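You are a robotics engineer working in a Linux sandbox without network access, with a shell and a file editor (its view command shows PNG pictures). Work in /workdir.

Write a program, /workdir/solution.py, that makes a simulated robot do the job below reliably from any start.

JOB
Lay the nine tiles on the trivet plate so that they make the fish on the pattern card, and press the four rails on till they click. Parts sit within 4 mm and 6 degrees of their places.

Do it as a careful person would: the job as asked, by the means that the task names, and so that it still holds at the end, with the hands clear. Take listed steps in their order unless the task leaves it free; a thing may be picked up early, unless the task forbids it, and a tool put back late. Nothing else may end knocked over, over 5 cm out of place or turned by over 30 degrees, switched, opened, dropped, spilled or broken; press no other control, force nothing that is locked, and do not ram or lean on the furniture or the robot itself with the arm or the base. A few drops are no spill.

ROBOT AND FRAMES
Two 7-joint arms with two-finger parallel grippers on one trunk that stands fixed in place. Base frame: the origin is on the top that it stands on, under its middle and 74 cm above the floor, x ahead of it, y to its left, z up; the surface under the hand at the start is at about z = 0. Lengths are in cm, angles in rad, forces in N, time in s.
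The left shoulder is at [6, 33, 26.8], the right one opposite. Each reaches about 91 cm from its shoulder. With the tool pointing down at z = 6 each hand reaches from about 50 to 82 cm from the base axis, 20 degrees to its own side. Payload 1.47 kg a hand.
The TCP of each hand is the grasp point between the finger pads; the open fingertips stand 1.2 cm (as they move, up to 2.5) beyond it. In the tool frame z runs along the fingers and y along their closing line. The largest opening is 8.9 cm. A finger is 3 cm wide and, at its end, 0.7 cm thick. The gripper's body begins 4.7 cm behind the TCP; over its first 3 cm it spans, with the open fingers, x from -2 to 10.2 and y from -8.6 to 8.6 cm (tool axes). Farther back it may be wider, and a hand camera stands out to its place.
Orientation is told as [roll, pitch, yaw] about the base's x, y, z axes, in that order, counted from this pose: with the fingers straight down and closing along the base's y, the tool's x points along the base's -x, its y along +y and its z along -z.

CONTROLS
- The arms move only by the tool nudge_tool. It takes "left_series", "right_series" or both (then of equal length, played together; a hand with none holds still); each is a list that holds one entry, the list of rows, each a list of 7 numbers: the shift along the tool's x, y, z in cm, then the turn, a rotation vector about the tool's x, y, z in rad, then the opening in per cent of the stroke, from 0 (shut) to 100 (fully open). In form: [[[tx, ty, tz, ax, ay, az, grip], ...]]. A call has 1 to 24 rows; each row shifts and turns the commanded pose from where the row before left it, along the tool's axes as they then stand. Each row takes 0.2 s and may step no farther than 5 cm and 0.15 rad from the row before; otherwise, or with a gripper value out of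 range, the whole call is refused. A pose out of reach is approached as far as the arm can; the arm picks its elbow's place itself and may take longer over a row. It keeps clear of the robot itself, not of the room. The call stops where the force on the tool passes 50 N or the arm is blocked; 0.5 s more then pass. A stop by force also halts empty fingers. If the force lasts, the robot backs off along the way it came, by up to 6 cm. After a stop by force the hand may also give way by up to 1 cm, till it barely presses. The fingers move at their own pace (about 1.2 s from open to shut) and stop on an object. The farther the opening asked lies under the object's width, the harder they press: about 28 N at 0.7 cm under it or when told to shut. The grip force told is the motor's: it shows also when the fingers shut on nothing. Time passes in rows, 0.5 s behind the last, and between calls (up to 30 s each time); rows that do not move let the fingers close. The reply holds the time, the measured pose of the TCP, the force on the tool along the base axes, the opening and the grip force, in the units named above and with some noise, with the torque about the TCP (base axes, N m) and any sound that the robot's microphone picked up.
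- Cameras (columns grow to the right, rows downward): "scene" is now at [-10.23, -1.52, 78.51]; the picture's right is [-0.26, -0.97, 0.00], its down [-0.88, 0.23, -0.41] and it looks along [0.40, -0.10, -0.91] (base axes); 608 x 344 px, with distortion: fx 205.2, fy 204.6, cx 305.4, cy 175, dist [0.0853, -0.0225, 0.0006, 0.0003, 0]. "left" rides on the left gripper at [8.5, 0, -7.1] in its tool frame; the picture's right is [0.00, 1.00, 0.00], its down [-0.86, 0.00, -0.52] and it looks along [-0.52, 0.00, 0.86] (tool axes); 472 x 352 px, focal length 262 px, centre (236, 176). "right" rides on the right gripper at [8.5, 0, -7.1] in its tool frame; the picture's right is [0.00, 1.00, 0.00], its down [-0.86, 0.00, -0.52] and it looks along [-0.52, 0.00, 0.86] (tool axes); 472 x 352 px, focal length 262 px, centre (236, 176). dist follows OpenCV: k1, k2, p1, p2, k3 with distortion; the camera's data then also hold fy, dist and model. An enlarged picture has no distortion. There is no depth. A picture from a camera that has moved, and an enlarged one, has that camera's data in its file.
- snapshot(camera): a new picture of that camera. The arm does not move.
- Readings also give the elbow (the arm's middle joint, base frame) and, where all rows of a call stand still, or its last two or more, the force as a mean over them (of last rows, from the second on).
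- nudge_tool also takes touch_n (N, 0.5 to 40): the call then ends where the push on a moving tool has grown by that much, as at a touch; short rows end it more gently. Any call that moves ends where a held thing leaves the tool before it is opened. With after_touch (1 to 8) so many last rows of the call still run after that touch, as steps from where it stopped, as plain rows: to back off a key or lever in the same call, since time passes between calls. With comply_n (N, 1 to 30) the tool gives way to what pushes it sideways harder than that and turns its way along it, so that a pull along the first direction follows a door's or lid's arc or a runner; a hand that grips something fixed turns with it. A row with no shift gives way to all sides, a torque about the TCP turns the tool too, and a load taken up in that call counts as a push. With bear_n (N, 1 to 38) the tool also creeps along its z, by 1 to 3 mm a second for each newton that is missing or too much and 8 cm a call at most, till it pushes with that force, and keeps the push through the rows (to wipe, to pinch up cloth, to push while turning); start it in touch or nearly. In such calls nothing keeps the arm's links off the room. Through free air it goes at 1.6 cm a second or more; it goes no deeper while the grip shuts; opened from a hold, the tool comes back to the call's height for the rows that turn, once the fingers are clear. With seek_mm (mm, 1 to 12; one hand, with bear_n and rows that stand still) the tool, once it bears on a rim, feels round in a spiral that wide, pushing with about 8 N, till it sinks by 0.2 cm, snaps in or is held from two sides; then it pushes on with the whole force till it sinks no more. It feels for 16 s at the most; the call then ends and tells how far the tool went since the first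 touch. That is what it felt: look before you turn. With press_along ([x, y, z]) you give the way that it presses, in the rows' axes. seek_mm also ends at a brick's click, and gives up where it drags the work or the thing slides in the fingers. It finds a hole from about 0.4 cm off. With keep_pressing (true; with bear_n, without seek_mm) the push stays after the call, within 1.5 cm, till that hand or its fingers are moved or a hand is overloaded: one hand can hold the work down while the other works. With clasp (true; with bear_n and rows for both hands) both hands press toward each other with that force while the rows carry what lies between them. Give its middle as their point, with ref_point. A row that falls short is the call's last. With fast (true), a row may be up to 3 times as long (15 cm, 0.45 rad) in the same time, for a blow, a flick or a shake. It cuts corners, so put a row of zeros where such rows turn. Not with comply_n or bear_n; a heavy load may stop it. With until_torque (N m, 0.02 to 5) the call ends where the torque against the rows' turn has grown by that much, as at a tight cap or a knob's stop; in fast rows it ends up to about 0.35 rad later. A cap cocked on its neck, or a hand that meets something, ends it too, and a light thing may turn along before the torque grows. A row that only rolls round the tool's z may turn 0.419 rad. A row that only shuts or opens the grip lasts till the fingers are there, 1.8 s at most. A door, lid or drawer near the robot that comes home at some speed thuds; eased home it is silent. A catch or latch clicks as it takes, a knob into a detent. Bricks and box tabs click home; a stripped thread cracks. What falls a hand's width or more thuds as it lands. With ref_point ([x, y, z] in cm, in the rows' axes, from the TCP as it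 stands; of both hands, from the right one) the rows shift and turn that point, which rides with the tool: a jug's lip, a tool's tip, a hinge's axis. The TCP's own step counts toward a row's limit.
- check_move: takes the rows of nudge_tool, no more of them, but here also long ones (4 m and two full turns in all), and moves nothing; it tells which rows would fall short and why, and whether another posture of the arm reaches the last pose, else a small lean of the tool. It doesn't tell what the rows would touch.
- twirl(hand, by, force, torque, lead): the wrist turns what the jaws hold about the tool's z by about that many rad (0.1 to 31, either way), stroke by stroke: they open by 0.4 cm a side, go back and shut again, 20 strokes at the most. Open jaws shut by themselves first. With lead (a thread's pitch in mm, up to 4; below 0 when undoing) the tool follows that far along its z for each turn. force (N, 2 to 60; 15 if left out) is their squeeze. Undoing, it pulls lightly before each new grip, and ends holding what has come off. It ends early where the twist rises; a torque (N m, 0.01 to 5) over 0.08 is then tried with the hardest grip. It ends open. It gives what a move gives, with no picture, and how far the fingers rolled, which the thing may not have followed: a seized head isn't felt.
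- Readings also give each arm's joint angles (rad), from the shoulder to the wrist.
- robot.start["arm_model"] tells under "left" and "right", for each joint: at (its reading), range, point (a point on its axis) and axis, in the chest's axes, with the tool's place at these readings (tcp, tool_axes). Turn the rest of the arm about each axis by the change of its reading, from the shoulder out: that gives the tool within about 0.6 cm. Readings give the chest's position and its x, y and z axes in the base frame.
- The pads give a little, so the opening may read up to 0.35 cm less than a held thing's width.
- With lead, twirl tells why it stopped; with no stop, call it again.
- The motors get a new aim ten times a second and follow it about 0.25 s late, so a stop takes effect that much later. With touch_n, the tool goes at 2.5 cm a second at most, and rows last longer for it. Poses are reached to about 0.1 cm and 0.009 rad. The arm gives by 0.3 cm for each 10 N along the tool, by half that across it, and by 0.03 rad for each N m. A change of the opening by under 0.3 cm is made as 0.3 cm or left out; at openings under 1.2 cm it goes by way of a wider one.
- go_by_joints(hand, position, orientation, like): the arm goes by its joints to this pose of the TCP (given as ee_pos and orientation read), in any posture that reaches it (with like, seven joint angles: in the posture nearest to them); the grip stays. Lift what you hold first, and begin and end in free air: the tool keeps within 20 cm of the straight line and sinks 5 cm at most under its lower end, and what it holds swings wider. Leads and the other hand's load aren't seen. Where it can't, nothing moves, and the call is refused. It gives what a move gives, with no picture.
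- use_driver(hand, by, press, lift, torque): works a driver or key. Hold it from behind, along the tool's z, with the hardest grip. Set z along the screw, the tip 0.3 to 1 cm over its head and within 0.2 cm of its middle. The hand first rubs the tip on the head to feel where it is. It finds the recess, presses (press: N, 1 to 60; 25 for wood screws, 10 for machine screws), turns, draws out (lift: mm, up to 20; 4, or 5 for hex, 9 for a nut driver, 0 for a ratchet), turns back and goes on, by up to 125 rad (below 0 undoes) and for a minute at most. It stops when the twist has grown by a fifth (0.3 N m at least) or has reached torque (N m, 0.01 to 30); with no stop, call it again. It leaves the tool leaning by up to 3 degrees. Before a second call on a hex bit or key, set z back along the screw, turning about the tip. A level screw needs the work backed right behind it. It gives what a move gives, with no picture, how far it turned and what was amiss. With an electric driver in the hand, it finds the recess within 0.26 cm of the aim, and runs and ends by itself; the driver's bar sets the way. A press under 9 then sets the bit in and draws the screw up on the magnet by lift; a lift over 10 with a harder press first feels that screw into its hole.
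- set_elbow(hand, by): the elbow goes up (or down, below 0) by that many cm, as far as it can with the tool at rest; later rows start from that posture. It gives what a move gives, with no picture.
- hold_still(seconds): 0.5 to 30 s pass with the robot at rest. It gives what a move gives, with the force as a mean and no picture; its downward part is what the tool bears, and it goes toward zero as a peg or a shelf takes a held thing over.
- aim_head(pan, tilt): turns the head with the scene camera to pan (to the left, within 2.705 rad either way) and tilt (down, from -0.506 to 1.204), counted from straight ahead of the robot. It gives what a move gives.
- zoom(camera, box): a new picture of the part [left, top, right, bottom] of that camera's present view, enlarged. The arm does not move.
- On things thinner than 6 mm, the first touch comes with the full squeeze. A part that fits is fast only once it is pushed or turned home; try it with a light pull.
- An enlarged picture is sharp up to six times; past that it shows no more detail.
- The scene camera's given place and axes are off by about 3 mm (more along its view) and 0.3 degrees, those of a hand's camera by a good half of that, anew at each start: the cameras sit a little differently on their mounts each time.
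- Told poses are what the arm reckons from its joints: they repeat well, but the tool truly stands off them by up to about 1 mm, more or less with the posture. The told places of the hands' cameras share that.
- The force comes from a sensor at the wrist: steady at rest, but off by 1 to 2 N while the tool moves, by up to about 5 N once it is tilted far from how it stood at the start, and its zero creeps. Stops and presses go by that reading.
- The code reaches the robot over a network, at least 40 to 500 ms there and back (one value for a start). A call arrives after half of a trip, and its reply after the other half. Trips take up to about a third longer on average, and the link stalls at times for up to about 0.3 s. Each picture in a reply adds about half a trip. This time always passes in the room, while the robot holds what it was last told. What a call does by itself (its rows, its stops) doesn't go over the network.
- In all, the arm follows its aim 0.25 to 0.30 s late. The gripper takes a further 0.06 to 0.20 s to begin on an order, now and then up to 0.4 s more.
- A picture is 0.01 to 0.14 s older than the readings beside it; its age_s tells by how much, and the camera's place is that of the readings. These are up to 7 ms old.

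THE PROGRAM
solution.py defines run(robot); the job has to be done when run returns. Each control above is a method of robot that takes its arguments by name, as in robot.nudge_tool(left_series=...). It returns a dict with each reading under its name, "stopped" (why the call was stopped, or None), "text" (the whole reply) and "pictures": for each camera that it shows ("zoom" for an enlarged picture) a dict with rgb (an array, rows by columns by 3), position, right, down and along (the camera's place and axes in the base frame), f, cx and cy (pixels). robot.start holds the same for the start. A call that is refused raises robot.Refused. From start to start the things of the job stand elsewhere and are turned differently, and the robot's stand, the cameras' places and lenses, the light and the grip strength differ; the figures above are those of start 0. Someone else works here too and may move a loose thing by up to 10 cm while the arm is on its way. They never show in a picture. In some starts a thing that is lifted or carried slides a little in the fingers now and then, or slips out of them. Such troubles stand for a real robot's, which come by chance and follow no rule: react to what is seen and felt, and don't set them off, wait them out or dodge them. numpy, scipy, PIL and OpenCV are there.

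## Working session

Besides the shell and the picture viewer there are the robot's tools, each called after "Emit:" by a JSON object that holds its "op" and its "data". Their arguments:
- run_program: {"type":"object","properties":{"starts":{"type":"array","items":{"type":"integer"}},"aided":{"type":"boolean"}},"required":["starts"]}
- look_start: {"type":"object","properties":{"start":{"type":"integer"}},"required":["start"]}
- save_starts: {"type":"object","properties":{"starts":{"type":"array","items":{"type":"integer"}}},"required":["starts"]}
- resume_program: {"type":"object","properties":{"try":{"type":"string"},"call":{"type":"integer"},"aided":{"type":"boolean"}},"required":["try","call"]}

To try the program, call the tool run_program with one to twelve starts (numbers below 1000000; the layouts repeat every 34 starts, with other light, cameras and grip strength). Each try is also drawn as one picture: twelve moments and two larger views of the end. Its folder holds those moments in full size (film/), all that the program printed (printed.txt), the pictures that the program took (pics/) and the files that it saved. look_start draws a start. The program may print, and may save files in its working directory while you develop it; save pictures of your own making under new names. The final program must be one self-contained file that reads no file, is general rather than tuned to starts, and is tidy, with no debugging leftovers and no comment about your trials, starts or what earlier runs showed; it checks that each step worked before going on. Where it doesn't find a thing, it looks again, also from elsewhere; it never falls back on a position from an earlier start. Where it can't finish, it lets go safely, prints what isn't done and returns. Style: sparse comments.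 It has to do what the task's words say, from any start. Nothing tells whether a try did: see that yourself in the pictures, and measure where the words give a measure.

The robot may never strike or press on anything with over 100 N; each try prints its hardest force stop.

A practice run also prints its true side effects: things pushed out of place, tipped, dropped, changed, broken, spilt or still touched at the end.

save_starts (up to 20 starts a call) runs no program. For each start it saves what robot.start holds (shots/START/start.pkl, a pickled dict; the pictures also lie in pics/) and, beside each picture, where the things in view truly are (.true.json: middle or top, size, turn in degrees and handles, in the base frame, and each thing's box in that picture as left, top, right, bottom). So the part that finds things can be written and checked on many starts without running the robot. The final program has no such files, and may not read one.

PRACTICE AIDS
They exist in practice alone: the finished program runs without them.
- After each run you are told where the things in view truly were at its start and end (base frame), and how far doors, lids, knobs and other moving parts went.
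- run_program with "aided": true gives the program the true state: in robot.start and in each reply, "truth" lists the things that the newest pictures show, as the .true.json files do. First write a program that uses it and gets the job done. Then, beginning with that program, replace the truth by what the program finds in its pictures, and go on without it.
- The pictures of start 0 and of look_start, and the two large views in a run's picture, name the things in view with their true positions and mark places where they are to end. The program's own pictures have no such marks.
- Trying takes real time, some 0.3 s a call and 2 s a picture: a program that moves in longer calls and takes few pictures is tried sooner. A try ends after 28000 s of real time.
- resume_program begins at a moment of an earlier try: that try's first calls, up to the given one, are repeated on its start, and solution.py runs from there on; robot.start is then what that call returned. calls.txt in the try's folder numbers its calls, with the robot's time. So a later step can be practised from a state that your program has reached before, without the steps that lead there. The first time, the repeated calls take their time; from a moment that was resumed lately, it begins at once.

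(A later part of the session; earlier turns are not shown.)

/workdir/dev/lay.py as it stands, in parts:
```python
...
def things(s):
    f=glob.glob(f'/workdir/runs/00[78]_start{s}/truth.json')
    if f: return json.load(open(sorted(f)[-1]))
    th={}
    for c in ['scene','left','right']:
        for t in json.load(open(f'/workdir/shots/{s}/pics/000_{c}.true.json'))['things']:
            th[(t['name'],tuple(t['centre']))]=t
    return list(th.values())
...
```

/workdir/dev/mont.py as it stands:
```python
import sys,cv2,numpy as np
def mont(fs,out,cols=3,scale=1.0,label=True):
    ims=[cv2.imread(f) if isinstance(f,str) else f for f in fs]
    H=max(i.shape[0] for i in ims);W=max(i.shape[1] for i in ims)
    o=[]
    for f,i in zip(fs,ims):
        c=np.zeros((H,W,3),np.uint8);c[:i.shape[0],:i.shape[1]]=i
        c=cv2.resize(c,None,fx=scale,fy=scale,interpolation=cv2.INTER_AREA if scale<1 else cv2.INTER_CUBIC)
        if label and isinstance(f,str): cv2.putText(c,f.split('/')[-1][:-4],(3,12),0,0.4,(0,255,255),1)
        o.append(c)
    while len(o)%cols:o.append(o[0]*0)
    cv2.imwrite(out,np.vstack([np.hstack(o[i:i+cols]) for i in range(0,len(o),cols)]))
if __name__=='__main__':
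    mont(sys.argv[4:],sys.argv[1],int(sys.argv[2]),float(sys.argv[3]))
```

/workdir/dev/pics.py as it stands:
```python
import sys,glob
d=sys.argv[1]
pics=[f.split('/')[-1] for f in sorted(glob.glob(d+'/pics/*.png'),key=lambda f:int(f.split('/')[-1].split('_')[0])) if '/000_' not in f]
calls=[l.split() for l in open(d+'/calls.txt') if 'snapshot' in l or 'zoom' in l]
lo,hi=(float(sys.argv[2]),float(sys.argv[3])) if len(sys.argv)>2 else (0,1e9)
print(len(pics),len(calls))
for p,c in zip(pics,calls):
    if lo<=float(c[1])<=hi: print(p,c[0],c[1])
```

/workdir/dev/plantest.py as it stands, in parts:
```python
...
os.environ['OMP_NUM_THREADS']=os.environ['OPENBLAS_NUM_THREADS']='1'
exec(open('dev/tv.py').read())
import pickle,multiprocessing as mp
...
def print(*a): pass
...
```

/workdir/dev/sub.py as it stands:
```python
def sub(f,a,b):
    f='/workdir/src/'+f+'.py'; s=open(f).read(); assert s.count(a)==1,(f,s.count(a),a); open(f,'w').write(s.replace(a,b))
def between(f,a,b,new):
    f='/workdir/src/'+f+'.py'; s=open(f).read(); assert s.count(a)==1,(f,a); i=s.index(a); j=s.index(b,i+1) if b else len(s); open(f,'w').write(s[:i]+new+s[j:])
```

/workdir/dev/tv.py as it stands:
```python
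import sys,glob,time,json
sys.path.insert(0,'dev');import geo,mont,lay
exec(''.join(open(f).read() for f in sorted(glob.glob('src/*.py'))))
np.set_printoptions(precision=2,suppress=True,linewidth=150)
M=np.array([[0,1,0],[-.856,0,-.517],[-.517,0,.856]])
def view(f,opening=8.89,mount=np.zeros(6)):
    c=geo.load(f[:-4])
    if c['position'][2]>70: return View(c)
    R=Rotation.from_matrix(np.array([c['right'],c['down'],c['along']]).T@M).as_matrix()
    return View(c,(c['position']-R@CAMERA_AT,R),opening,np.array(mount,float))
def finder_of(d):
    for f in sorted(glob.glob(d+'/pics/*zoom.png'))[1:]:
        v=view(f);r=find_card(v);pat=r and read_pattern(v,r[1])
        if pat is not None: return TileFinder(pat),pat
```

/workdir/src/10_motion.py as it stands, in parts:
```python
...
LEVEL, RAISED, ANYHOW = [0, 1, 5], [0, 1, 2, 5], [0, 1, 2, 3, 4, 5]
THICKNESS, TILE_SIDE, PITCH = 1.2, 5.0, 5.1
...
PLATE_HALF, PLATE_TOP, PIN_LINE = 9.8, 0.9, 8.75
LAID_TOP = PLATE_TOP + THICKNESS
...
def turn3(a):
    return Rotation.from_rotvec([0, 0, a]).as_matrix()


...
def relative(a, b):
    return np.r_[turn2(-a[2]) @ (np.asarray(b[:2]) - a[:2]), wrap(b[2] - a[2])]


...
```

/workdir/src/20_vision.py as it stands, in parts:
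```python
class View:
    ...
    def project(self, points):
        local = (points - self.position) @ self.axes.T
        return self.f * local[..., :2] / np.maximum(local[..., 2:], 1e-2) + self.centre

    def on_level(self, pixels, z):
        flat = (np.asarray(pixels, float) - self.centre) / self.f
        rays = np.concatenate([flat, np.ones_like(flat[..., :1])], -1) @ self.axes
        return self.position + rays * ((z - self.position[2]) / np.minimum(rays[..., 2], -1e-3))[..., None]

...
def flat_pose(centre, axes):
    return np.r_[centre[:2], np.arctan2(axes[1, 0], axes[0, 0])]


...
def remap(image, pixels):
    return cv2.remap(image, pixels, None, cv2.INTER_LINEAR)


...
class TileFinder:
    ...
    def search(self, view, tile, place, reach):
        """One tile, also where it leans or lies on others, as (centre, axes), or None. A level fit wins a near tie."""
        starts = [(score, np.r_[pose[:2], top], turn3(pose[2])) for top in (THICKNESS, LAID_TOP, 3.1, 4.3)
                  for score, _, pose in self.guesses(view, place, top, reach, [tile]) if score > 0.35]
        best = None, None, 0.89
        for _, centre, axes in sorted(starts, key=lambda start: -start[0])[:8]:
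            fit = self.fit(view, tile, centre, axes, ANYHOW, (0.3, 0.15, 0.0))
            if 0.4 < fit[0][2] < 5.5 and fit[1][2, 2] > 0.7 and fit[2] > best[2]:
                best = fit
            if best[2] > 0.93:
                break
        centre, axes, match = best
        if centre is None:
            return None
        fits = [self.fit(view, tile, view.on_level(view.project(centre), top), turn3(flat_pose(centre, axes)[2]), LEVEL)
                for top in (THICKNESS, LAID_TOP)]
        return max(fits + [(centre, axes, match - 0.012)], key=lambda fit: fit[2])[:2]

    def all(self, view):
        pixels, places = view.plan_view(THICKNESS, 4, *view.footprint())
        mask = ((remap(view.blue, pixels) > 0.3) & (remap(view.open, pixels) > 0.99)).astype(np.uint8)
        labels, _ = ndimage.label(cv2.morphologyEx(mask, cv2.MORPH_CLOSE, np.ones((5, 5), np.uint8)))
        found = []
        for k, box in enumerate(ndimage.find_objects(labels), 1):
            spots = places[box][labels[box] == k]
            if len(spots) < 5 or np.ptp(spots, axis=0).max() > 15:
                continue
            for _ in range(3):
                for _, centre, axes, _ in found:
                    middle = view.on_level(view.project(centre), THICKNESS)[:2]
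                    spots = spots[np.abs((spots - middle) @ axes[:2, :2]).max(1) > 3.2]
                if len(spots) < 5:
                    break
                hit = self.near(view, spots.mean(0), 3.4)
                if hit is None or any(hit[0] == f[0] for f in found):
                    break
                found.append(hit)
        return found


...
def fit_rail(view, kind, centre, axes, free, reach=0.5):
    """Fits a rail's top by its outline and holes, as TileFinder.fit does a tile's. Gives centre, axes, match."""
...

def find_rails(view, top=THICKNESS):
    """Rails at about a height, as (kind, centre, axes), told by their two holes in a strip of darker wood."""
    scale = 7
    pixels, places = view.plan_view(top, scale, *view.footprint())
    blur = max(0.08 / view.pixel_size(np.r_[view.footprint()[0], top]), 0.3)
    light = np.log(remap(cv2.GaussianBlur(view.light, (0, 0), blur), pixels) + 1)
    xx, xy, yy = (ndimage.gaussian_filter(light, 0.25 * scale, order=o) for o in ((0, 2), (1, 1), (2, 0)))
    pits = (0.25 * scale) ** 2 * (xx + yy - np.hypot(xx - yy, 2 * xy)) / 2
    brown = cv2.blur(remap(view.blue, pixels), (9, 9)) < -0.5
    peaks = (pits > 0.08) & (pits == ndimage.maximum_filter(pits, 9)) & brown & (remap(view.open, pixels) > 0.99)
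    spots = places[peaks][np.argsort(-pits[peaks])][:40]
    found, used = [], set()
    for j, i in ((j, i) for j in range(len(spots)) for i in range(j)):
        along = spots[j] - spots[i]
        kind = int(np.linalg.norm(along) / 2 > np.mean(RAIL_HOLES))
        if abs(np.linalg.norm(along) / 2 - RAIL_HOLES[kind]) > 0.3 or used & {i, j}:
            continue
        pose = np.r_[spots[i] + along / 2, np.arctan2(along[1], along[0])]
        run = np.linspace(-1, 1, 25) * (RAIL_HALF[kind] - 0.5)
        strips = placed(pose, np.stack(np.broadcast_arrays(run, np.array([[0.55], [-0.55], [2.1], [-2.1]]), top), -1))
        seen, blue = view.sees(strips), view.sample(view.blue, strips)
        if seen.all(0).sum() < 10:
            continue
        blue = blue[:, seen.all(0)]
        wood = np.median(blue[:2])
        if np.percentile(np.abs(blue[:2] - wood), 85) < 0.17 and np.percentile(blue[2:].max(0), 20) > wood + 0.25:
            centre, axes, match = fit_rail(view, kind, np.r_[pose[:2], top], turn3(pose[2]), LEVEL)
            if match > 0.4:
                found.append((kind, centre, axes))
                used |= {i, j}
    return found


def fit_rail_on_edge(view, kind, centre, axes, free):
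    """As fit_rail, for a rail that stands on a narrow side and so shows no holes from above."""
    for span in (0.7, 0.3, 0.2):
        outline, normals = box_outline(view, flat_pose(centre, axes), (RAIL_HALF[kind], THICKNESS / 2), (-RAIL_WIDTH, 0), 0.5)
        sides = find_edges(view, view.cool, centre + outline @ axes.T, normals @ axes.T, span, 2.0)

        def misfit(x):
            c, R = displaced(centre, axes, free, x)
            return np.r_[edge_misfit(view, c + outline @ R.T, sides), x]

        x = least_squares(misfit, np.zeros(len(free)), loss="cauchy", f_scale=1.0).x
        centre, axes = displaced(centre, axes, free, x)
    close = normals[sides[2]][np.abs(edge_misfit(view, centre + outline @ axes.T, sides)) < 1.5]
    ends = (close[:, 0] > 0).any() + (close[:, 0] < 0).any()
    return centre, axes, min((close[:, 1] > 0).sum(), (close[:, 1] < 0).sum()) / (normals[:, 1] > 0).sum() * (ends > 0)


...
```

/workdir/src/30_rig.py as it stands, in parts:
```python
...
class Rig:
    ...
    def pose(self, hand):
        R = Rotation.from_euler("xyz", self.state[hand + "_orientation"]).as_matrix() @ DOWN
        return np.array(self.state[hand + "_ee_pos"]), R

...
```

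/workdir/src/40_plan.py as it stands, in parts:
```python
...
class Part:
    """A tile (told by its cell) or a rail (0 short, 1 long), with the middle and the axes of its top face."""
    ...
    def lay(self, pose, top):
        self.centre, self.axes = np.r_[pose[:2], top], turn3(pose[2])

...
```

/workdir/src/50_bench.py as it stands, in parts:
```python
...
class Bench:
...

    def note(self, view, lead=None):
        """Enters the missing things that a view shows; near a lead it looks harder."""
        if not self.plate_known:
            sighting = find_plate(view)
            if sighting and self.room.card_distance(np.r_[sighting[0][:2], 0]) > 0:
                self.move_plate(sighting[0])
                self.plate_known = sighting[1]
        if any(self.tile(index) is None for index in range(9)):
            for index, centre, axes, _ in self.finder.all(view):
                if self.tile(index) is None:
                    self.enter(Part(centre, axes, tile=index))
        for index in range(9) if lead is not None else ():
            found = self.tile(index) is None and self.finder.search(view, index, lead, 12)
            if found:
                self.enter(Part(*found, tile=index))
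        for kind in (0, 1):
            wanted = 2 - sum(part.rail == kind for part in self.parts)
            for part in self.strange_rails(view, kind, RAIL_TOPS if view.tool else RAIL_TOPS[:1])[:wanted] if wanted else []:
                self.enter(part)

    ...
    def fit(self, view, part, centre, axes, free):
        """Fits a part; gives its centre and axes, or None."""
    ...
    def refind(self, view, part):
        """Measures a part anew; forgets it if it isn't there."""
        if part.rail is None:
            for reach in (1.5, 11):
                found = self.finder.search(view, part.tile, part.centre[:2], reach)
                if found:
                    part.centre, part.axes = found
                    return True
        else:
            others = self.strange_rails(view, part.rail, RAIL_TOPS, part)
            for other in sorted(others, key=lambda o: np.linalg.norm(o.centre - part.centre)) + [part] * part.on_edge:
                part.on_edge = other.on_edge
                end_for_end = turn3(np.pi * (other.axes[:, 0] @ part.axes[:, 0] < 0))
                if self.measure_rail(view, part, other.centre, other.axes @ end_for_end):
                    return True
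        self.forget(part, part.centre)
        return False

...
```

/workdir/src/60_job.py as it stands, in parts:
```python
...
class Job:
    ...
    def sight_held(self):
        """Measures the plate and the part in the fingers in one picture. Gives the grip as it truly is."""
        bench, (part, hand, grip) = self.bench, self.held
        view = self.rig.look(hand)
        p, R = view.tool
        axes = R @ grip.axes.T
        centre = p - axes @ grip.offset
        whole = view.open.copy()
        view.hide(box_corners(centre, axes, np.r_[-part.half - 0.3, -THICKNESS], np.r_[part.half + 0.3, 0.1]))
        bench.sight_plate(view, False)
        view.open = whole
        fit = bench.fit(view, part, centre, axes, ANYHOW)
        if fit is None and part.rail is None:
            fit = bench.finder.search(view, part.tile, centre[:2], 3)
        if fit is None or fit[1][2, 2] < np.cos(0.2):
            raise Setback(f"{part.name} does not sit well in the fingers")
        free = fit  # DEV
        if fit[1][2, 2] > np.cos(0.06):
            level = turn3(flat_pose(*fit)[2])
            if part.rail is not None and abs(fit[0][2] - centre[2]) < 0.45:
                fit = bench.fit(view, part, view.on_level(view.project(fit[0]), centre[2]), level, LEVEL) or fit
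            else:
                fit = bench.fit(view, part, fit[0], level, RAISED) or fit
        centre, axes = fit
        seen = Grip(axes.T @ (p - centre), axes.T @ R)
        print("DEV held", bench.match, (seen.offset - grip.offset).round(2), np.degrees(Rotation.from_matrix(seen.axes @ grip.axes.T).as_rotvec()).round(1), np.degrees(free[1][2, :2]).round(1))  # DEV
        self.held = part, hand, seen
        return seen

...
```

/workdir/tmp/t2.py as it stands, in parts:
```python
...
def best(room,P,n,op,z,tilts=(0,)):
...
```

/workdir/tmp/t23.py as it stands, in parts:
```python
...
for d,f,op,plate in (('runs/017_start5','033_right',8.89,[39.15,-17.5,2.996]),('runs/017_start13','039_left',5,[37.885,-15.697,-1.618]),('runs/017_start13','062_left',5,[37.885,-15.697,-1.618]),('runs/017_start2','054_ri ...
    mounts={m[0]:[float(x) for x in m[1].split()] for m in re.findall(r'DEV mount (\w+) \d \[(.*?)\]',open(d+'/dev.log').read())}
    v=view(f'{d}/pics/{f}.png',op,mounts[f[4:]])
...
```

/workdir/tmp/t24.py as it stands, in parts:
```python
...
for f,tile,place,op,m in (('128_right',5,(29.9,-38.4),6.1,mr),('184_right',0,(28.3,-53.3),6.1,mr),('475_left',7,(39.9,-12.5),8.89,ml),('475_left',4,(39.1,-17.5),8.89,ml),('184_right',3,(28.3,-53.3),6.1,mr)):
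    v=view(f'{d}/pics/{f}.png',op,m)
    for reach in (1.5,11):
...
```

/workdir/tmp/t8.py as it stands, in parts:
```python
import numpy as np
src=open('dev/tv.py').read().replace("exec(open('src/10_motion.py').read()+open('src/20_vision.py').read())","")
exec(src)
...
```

```bash
cd /workdir && cat > dev/sum.sh <<'E'
#!/bin/bash
# condensed log: only unusual events
for d in "$@"; do echo "== $d"; grep -E "SETBACK|DRAG|STAGING|SLIDE|REFUSED|CRASH|Error|carry stopped|found|TIME|Stopped|lacks" $d/dev.log | sed 's/DEV //; s/  */ /g' | cut -c1-${W:-130} | uniq -c | sed 's/^ *1 //' ; done
E
chmod +x dev/sum.sh; dev/sum.sh runs/020_start0 runs/020_start3; grep -m2 "press.*\[" runs/020_start13/dev.log | cut -c1-400;  grep "press.*head" runs/020_start13/dev.log | cut -c1-500 | head -2
```

```text
== runs/020_start0
head survey 13 True lacks [] [0, 1, 0, 1]
SETBACK tile 5 is not where it was seen 52.3
found tile 5 [ 14.8 -10.1 1.2] [0. 0.] 
head survey 13 True lacks [] [0, 1, 0, 1]
STAGING [ 45. -36. 5.1] left 11.0 -0.3 0.5 [-1.1 0. 1.8]
DRAG tile 2 [ 2.1 -5.1] left 0.4 [-0.37 0.37 -0.85]
STAGING [48. -6. 6.6] right 5.8 2.4 0.0 [0. 0. 1.4]
SLIDE tile 2 0.01 0.23
SLIDE tile 6 -0.0 0.18
SLIDE tile 4 -0.0 0.0
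      9 SETBACK no way was found to bring tile 2 to its place 398.5
STAGING [24. -9. 2.4] left 3.3 2.5 0.25 [-0.6 0. 1.7]
== runs/020_start3
head survey 9 True lacks [2, 3, 5, 9] [0, 1, 0, 1]
STAGING [ 33. -18. 0.9] left 3.6 5.1 0.5 [1.1 0. 1.8]
SETBACK tile 4 is not in the fingers 213.1
found tile 4 [24.5 -7.6 1.2] [0. 0.] 
head survey 13 True lacks [] [0, 1, 0, 1]
STAGING [27. -3. 1.1] left 1.7 5.1 0.25 [-0. -0.6 1.7]
STAGING [27. -3. 3.1] left 6.3 2.3 0.5 [-1.1 0. 1.8]
STAGING [27. -6. -0.5] right 3.0 2.5 0.25 [0. 0.6 1.7]
STAGING [27. -6. 5.8] left 3.1 4.7 0.25 [-0. -0.6 1.7]
STAGING [30. 48. 4.4] left 0.7 7.6 0.0 [0. 0. 1.6]
SETBACK a short rail is not where it was seen 591.5
found a short rail [39.2 46.4 1.2] [0. 0.] 
head survey 13 True lacks [] [0, 1, 1, 0]
STAGING [30. 48. 4.4] left 0.7 7.0 0.0 [0. 0. 1.6]
SETBACK a short rail is not where it was seen 600.6
found a short rail [38.6 47.1 1.2] [0. 0.] 
head survey 13 True lacks [] [0, 1, 1, 0]
STAGING [30. 48. 4.4] left 0.7 7.6 0.0 [0. 0. 1.6]
SETBACK a short rail is not where it was seen 619.4
found a short rail [38.6 47.1 1.2] [0. 0.] 
head survey 13 True lacks [] [0, 1, 1, 0]
STAGING [30. 48. 4.4] left 0.7 7.6 0.0 [0. 0. 1.6]
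SETBACK a short rail is not where it was seen 638.3
found a short rail [38.6 47.1 1.2] [0. 0.] 
head survey 13 True lacks [] [0, 1, 1, 0]
STAGING [30. 48. 4.4] left 0.7 7.6 0.0 [0. 0. 1.6]
SETBACK a short rail is not where it was seen 657.7
found a short rail [38.6 47.1 1.2] [0. 0.] 
head survey 13 True lacks [] [0, 1, 1, 0]
STAGING [30. 48. 4.4] left 0.7 7.6 0.0 [0. 0. 1.6]
SETBACK a short rail is not where it was seen 676.7
found a short rail [38.6 47.1 1.2] [0. 0.] 
head survey 13 True lacks [] [0, 1, 1, 0]
STAGING [30. 48. 4.4] left 0.7 7.6 0.0 [0. 0. 1.6]
SETBACK a short rail is not where it was seen 695.7
found a short rail [38.6 47.1 1.2] [0. 0.] 
head survey 13 True lacks [] [0, 1, 1, 0]
SETBACK a short rail is not where it was seen 776.1
found a short rail [38.6 47.1 1.2] [0. 0.] 
head survey 13 True lacks [] [0, 1, 1, 0]
SETBACK a short rail is not where it was seen 794.4
found a short rail [38.6 47.1 1.2] [0. 0.] 
head survey 13 True lacks [] [0, 1, 1, 0]
SETBACK a short rail is not where it was seen 812.2
found a short rail [38.6 47.1 1.2] [0. 0.] 
head survey 13 True lacks [] [0, 1, 1, 0]
SETBACK a short rail is not where it was seen 830.2
found a short rail [38.6 47.1 1.2] [0. 0.] 
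head survey 13 True lacks [] [0, 1, 1, 0]
SETBACK a short rail is not where it was seen 848.0
found a short rail [38.6 47. 1.2] [0. 0.] 
head survey 13 True lacks [] [0, 1, 1, 0]
SETBACK a short rail is not where it was seen 865.9
STAGING [27. 3. -1.6] left 5.6 1.8 0.0 [-5.5 0. 1.6]
found a short rail [38.6 47.1 1.2] [0. 0.] 
head survey 13 True lacks [] [0, 1, 1, 0]
SETBACK a short rail is not where it was seen 945.3
found a short rail [38.6 47. 1.2] [0. 0.] 
head survey 13 True lacks [] [0, 1, 1, 0]
SETBACK a short rail is not where it was seen 963.1
found a short rail [38.6 47.1 1.2] [0. 0.] 
head survey 13 True lacks [] [0, 1, 1, 0]
SETBACK a short rail is not where it was seen 980.9
found a short rail [38.6 47.1 1.2] [0. 0.] 
head survey 13 True lacks [] [0, 1, 1, 0]
SETBACK a short rail is not where it was seen 998.6
found a short rail [38.6 47. 1.2] [0. 0.] 
head survey 13 True lacks [] [0, 1, 1, 0]
SETBACK a short rail is not where it was seen 1016.4
found a short rail [38.6 47. 1.2] [0. 0.] 
head survey 13 True lacks [] [0, 1, 1, 0]
SETBACK a short rail is not where it was seen 1034.1
SLIDE tile 6 0.03 0.03
SETBACK a long rail is not where it was seen 1107.0
DEV press 8 0.13 0.11 [-1.6, 1.6, 6.5] 
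DEV press 16 0.13 0.01 [-2.7, 3.3, 14.2] ', -2.793]\nchest position: [0.01, -0.01, 26.8]\nchest axes: [[1.0, 0.0, 0.0002], [0.0, 1.0, 0.0], [-0.0002, 0.0, 1.0]]\nhead pan, tilt: [-0.002, 1.148]\nheard: snap'['stopped', 'text', 't', 'head pan, tilt', 'heard', 'pictures']
DEV press 16 0.13 0.01 [-2.7, 3.3, 14.2] ', -2.793]\nchest position: [0.01, -0.01, 26.8]\nchest axes: [[1.0, 0.0, 0.0002], [0.0, 1.0, 0.0], [-0.0002, 0.0, 1.0]]\nhead pan, tilt: [-0.002, 1.148]\nheard: snap'['stopped', 'text', 't', 'head pan, tilt', 'heard', 'pictures']
DEV press 16 0.11 -0.01 [-3.2, 0.6, 13.6] '6]\nchest position: [0.01, -0.01, 26.8]\nchest axes: [[1.0, 0.0, 0.0002], [0.0, 1.0, -0.0001], [-0.0002, 0.0001, 1.0]]\nhead pan, tilt: [-0.002, 1.148]\nheard: snap'['stopped', 'text', 't', 'head pan, tilt', 'heard', 'pictures']
```

```bash
cd /workdir && grep -n -A22 "DRAG" runs/020_start0/dev.log | cut -c1-170; python dev/pics.py runs/020_start3 585 602;python dev/pics.py runs/020_start3 770 778; python dev/pics.py runs/020_start3 1100 1110; python dev/pics.py runs/020_start0 90 220
```

```text
17:DEV DRAG tile 2 [ 2.1 -5.1] left 0.4 [-0.37  0.37 -0.85]
18-DEV refind [-0.19  0.17 -0.  ] 0.0 [0. 0.]
19-DEV plan tile 2 [ -4.4 -11.5   1.2] None t 115.0
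20-DEV STAGING [48.  -6.   6.6] right 5.8 2.4 0.0 [0.  0.  1.4]
21-DEV mount right 4 [-0.1022  0.141   0.1969 -0.0008 -0.0012 -0.0007] [ 31.841 -24.593   2.375]
22-DEV refind [-0.25  0.13  0.  ] 0.02 [0. 0.]
23-DEV gripped 4.99 27.1 [-0.06 -0.11 -0.02] depth 0.92
24-DEV plan tile 2 [48.  -6.   1.2] ('left', 2.6, 3.0, 0) t 179.6
25-DEV refind [-0.02  0.12  0.  ] 0.0 [0. 0.]
26-DEV gripped 4.99 27.3 [-0.01  0.05  0.05] depth 0.65
27-DEV plate [-2.  -1.1 -0.6] [24. 31.] 2 -0.05
28-DEV held 0.91 [ 0.1  -0.07  0.1 ] [ 0.   0.1 -0.4] [ 0.9 -0.6]
29-DEV lowered 0.62
30-DEV plate [0.6 0.  0.4] [120.  95.] 8 -0.03
31-DEV chart 1:[-0.1  0.1 -0.8] 4:[ 1.9 -0.4 -0.8]
32-DEV plan tile 4 [ 60.9 -48.2   1.2] ('right', 0.6, 7.4, 0) t 222.8
33-DEV refind [-1.51  0.83 -0.  ] 0.0 [0. 0.]
34-DEV gripped 4.99 26.9 [ 0.05 -0.04 -0.09] depth 0.99
35-DEV plate [2.5 0.7 0.1] [62. 26.] 0 -0.09
36-DEV held 0.93 [ 0.08  0.12 -0.04] [ 0.  -0.1 -0.4] [0.9 0. ]
37-DEV lowered 0.06
38-DEV plate [-0.9  0.4  0.1] [121.  94.] 12 -0.03
39-DEV chart 3:[ 1.8  0.4 -0.6] 1:[-0.1  0.2 -1. ] 4:[ 2.3 -0.6 -0.5]
180 180
375_left.png 331 591.6
378_left.png 334 595.8
381_left.png 337 600.7
180 180
498_left.png 453 770.8
501_left.png 456 776.2
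180 180
732_left.png 684 1107.0
56 56
067_left.png 53 97.0
071_left.png 56 103.7
085_right.png 66 136.4
087_right.png 68 139.5
089_right.png 70 142.6
092_right.png 72 149.2
098_right.png 77 160.8
116_left.png 92 195.2
123_left.png 98 210.3
```

```bash
cd /workdir && grep -E "chart|SLIDE|plan tile 2|DEV plate" runs/020_start0/dev.log | sed -n '6,200p' | grep -v "DEV plate" | cut -c1-230 | tail -14; python dev/mont.py tmp/m.png 3 1.0 runs/020_start3/pics/{375,378,501,732}_left.png runs/020_start0/pics/116_left.png $(ls runs/020_start0/pics/*t.png | tail -1)
```

```text
DEV chart 5:[ 0.6 -0.4 -1.1] 7:[-0.3 -2.9 -0.2] 3:[-0.2  0.8 -1.6] 4:[-0.7 -2.5 -0.2]
DEV plan tile 2 [ 27.9 -28.7   1.2] None t 398.5
DEV plan tile 2 [ 27.9 -28.7   1.2] None t 398.5
DEV plan tile 2 [ 27.9 -28.7   1.2] None t 398.5
DEV plan tile 2 [ 27.9 -28.7   1.2] None t 398.5
DEV plan tile 2 [ 27.9 -28.7   1.2] None t 398.5
DEV plan tile 2 [ 27.9 -28.7   1.2] None t 398.5
DEV plan tile 2 [ 27.9 -28.7   1.2] None t 398.5
DEV plan tile 2 [ 27.9 -28.7   1.2] None t 398.5
DEV plan tile 2 [ 27.9 -28.7   1.2] None t 398.5
DEV chart 5:[ 1.5 -0.9 -1.5] 7:[ 0.1 -3.4 -0.3] 3:[-0.4 -1.5 -0.2] 0:[0. 0. 0.] 4:[-0.7 -2.5 -0.2]
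DEV chart 5:[ 1.6 -1.9 -0.3] 7:[ 0.1 -3.4 -0.3] 3:[-0.4 -1.5 -0.1] 0:[0. 0. 0.] 2:[-0.  0.  0.] 4:[ 0.4 -2.5 -1.3]
DEV chart 6:[ 0.1 -1.5  0.2] 5:[ 2.2 -2.1  0.2] 7:[ 1.7 -3.3  0.1] 3:[-0.2 -0.   0.2] 0:[ 0. -0.  0.] 2:[-0. -0.  0.] 4:[ 0.4 -2.5 -1.3]
DEV chart 6:[-0.1 -1.5  0.3] 5:[1.3 1.2 0.2] 7:[ 0.2 -3.   0.3] 8:[0.5 0.8 0.4] 3:[-0.3 -0.   0.1] 0:[0. 0. 0.] 2:[ 0. -0.  0.] 4:[ 0.4 -2.5 -1.3]
```

View /workdir/tmp/m.png

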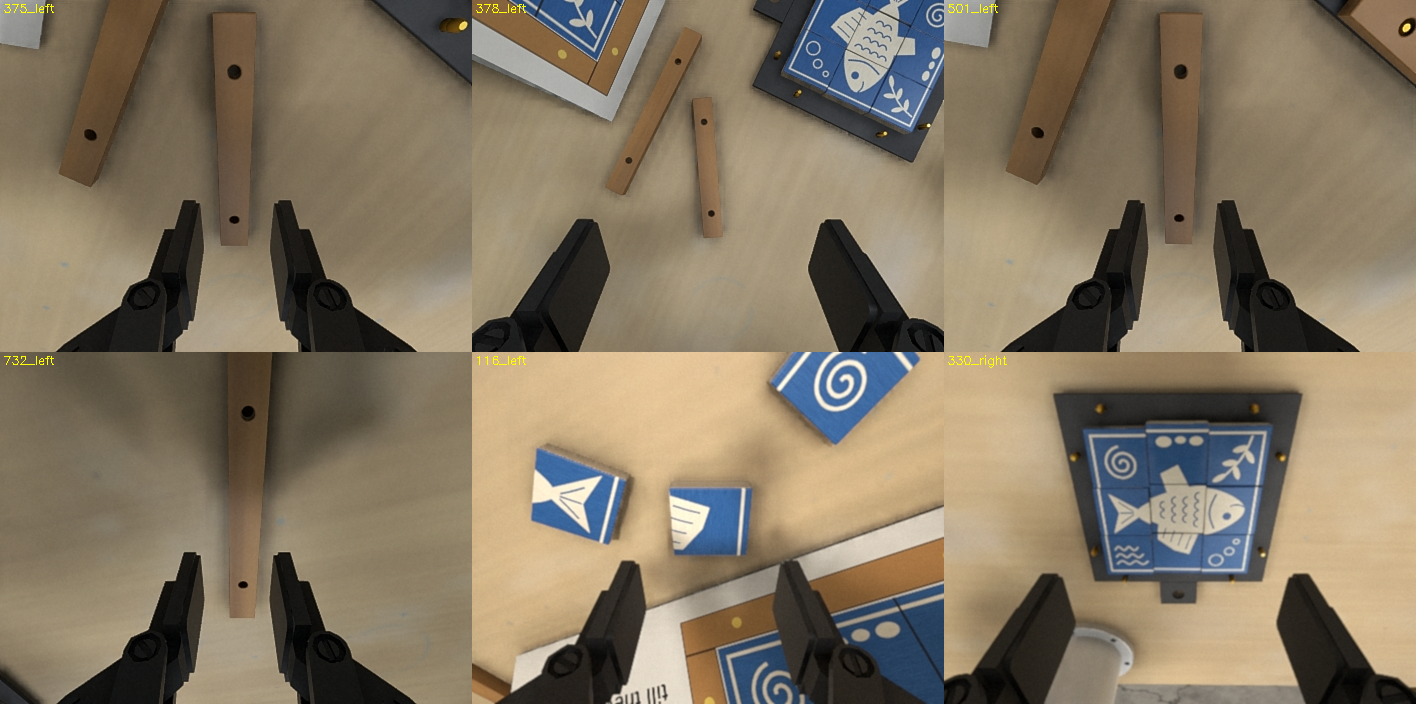

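```bash
cd /workdir && cat > tmp/t27.py <<'E'
exec(open('dev/tv.py').read())
src=open('src/20_vision.py').read()
a=src.index('def find_rails(view');b=src.index('def fit_rail_on_edge')
code=src[a:b].replace("        if np.percentile(np.abs(blue[:2] - wood), 85)","        print('  pair',kind,pose,round(wood,2),np.percentile(np.abs(blue[:2]-wood),85).round(2),(np.percentile(blue[2:].max(0),20)-wood).round(2),fit_rail(view, kind, np.r_[pose[:2], top], turn3(pose[2]), LEVEL)[2])\n        if np.percentile(np.abs(blue[:2] - wood), 85)").replace("    found, used = [], set()","    found, used = [], set()\n    pk=(pits > 0.08) & (pits == ndimage.maximum_filter(pits, 9))& (remap(view.open, pixels) > 0.99);print('spots',[(places[y,x].round(1).tolist(),round(float(pits[y,x]),2),round(float(cv2.blur(remap(view.blue, pixels), (9, 9))[y,x]),2)) for y,x in zip(*np.nonzero(pk))][:8])")
exec(code)
import re
d='runs/020_start3'
mounts={m[0]:[float(x) for x in m[1].split()] for m in re.findall(r'DEV mount (\w+) \d \[(.*?)\]',open(d+'/dev.log').read())}
for f in ('375_left','732_left'):
    v=view(f'{d}/pics/{f}.png',3.2,mounts['left']);print(len(find_rails(v)))
E
python tmp/t27.py
```

```text
spots [([33.7, 35.3], 0.15, -0.41), ([41.5, 42.0], 0.44, -0.58), ([47.4, 49.1], 0.51, -0.72), ([36.8, 50.8], 0.62, -0.53)]
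  pair 0 [39.18 46.4  -1.08] -0.54 0.11 0.2 1.0
0
spots [([51.5, -13.9], 0.59, -0.62), ([39.8, -11.1], 0.59, -0.61)]
  pair 1 [ 45.61 -12.5    2.9 ] -0.59 0.13 0.25 1.0
0
```

```bash
cd /workdir && python - <<'E'
exec(open('/workdir/dev/sub.py').read())
sub('20_vision','(9, 9)) < -0.5','(9, 9)) < -0.3')
sub('20_vision','85) < 0.17 and np.percentile(blue[2:].max(0), 20) > wood + 0.25:','85) < 0.25 and np.percentile(blue[2:].max(0), 20) > wood + 0.1:')
between('20_vision','''        centre, axes, match = best
        if centre is None:''','    def all(self, view):','''        return None if best[0] is None else best

''')
sub('20_vision','"""One tile, also where it leans or lies on others, as (centre, axes), or None. A level fit wins a near tie."""','"""One tile, also where it leans or lies on others, as (centre, axes, match), or None."""')
sub('50_bench','''    def note(self, view, lead=None):''','''    def find_tile(self, view, index, place, reach):
        """A tile near a place, as (centre, axes), or None; lying flat on the table or the plate wins a near tie."""
        found = self.finder.search(view, index, place, reach)
        if found is None:
            return None
        centre, axes, match = found
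        fits = [(centre, axes, match - 0.015)]
        for top in (THICKNESS, LAID_TOP):
            spot = view.on_level(view.project(centre), top)
            out = np.inf if self.plate is None else np.abs(relative(self.plate, spot)[:2]).max()
            if (top == LAID_TOP) == (out < PLATE_HALF + 1):
                fits.append(self.finder.fit(view, index, spot, turn3(flat_pose(centre, axes)[2]), LEVEL))
        return max(fits, key=lambda fit: fit[2])[:2]

    def note(self, view, lead=None):''')
sub('50_bench','self.finder.search(view, index, lead, 12)','self.find_tile(view, index, lead, 12)')
sub('50_bench','self.finder.search(view, part.tile, part.centre[:2], reach)','self.find_tile(view, part.tile, part.centre[:2], reach)')
sub('50_bench','''            for other in sorted(others, key=lambda o: np.linalg.norm(o.centre - part.centre)) + [part] * part.on_edge:''','''            unmoved = Part(part.centre, part.axes, rail=part.rail, on_edge=part.on_edge)
            for other in sorted(others, key=lambda o: np.linalg.norm(o.centre - part.centre)) + [unmoved]:''')
sub('60_job','''        centre, axes = fit
        seen = Grip''','''        centre, axes = fit[:2]
        seen = Grip''')
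sub('60_job','level = turn3(flat_pose(*fit)[2])','level = turn3(flat_pose(*fit[:2])[2])')
E
cat > tmp/t28.py <<'E'
import os
os.environ['OMP_NUM_THREADS']=os.environ['OPENBLAS_NUM_THREADS']='1'
exec(open('dev/tv.py').read())
import multiprocessing as mp
def one(d):
    s=int(d.split('start')[1])%34
    rails=[(lay.pose(t),int('long' in t['name'])) for t in lay.things(s) if 'rail' in t['name']]
    good=0;bad=[]
    for f in sorted(glob.glob(d+'/pics/*.png'))[3:22]:
        if 'scene' in f: continue
        v=view(f)
        for top in ((1.2,2.6) if v.tool else (1.2,)):
            for k,c,a in find_rails(v,top):
                c=v.on_level(v.project(c),1.2)
                if any(np.linalg.norm(c[:2]-p[:2])<2.5 and k==kk for p,kk in rails): good+=1
                else: bad.append((f.split('/')[-1],top,k,c[:2].round().tolist()))
    return d,good,bad
with mp.Pool(2) as p:
    tot=0
    for d,g,b in p.imap(one,sorted(glob.glob('runs/019_*'))+sorted(glob.glob('runs/00[78]_*'))[::3]):
        tot+=g
        if b: print(d,g,b)
    print(tot)
E
timeout 550 python tmp/t28.py
```

```text
runs/019_start0 23 [('004_zoom.png', 1.2, 0, [66.0, -28.0]), ('004_zoom.png', 1.2, 0, [39.0, -31.0])]
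runs/019_start13 12 [('014_zoom.png', 1.2, 0, [47.0, -21.0]), ('015_zoom.png', 1.2, 0, [47.0, -11.0]), ('021_left.png', 2.6, 0, [45.0, -38.0]), ('026_left.png', 1.2, 0, [39.0, -7.0])]
runs/019_start2 12 [('034_right.png', 2.6, 0, [36.0, -11.0])]
runs/019_start27 18 [('015_zoom.png', 1.2, 0, [35.0, -23.0]), ('044_left.png', 1.2, 0, [39.0, -13.0]), ('044_left.png', 2.6, 0, [39.0, -14.0]), ('047_left.png', 1.2, 1, [20.0, -12.0])]
runs/019_start29 20 [('041_left.png', 1.2, 0, [44.0, -8.0]), ('044_left.png', 1.2, 0, [31.0, -18.0]), ('044_left.png', 2.6, 0, [34.0, -9.0])]
runs/007_start0 3 [('003_zoom.png', 1.2, 0, [66.0, -28.0]), ('003_zoom.png', 1.2, 0, [39.0, -31.0]), ('007_zoom.png', 1.2, 0, [66.0, -28.0])]
runs/008_start0 3 [('003_zoom.png', 1.2, 0, [66.0, -28.0]), ('003_zoom.png', 1.2, 0, [39.0, -31.0]), ('008_zoom.png', 1.2, 0, [66.0, -28.0])]
248
```

```bash
cd /workdir && ls && wc -l src/*.py && cat tmp/t28.py && cat tmp/t27.py && cat dev/build.sh dev/log.py
```

```text
dev
pics
runs
shots
solution.py
src
start0
tmp
   263 src/10_motion.py
   546 src/20_vision.py
   181 src/30_rig.py
   172 src/40_plan.py
   364 src/50_bench.py
   444 src/60_job.py
  1970 total
import os
os.environ['OMP_NUM_THREADS']=os.environ['OPENBLAS_NUM_THREADS']='1'
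exec(open('dev/tv.py').read())
import multiprocessing as mp
def one(d):
    s=int(d.split('start')[1])%34
    rails=[(lay.pose(t),int('long' in t['name'])) for t in lay.things(s) if 'rail' in t['name']]
    good=0;bad=[]
    for f in sorted(glob.glob(d+'/pics/*.png'))[3:22]:
        if 'scene' in f: continue
        v=view(f)
        for top in ((1.2,2.6) if v.tool else (1.2,)):
            for k,c,a in find_rails(v,top):
                c=v.on_level(v.project(c),1.2)
                if any(np.linalg.norm(c[:2]-p[:2])<2.5 and k==kk for p,kk in rails): good+=1
                else: bad.append((f.split('/')[-1],top,k,c[:2].round().tolist()))
    return d,good,bad
with mp.Pool(2) as p:
    tot=0
    for d,g,b in p.imap(one,sorted(glob.glob('runs/019_*'))+sorted(glob.glob('runs/00[78]_*'))[::3]):
        tot+=g
        if b: print(d,g,b)
    print(tot)
exec(open('dev/tv.py').read())
src=open('src/20_vision.py').read()
a=src.index('def find_rails(view');b=src.index('def fit_rail_on_edge')
code=src[a:b].replace("        if np.percentile(np.abs(blue[:2] - wood), 85)","        print('  pair',kind,pose,round(wood,2),np.percentile(np.abs(blue[:2]-wood),85).round(2),(np.percentile(blue[2:].max(0),20)-wood).round(2),fit_rail(view, kind, np.r_[pose[:2], top], turn3(pose[2]), LEVEL)[2])\n        if np.percentile(np.abs(blue[:2] - wood), 85)").replace("    found, used = [], set()","    found, used = [], set()\n    pk=(pits > 0.08) & (pits == ndimage.maximum_filter(pits, 9))& (remap(view.open, pixels) > 0.99);print('spots',[(places[y,x].round(1).tolist(),round(float(pits[y,x]),2),round(float(cv2.blur(remap(view.blue, pixels), (9, 9))[y,x]),2)) for y,x in zip(*np.nonzero(pk))][:8])")
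exec(code)
import re
d='runs/020_start3'
mounts={m[0]:[float(x) for x in m[1].split()] for m in re.findall(r'DEV mount (\w+) \d \[(.*?)\]',open(d+'/dev.log').read())}
for f in ('375_left','732_left'):
    v=view(f'{d}/pics/{f}.png',3.2,mounts['left']);print(len(find_rails(v)))
#!/bin/bash
cd /workdir
if [ "$1" = final ]; then cat src/*.py | grep -v '# DEV$' > solution.py; else cat src/*.py dev/log.py "$@" > solution.py; fi
python -m pyflakes solution.py 2>/dev/null; python -c "import ast;ast.parse(open('/workdir/solution.py').read())"; wc -l solution.py


_print = print


def print(*a):
    with open("dev.log", "a") as f:
        _print(*a, file=f)
    if not str(a[0]).startswith("DEV"):
        _print(*a)


_run = run


def run(robot):
    import traceback
    try:
        _run(robot)
    except Exception as e:
        print("DEV", traceback.format_exc())
        _print("CRASH", repr(e))
```

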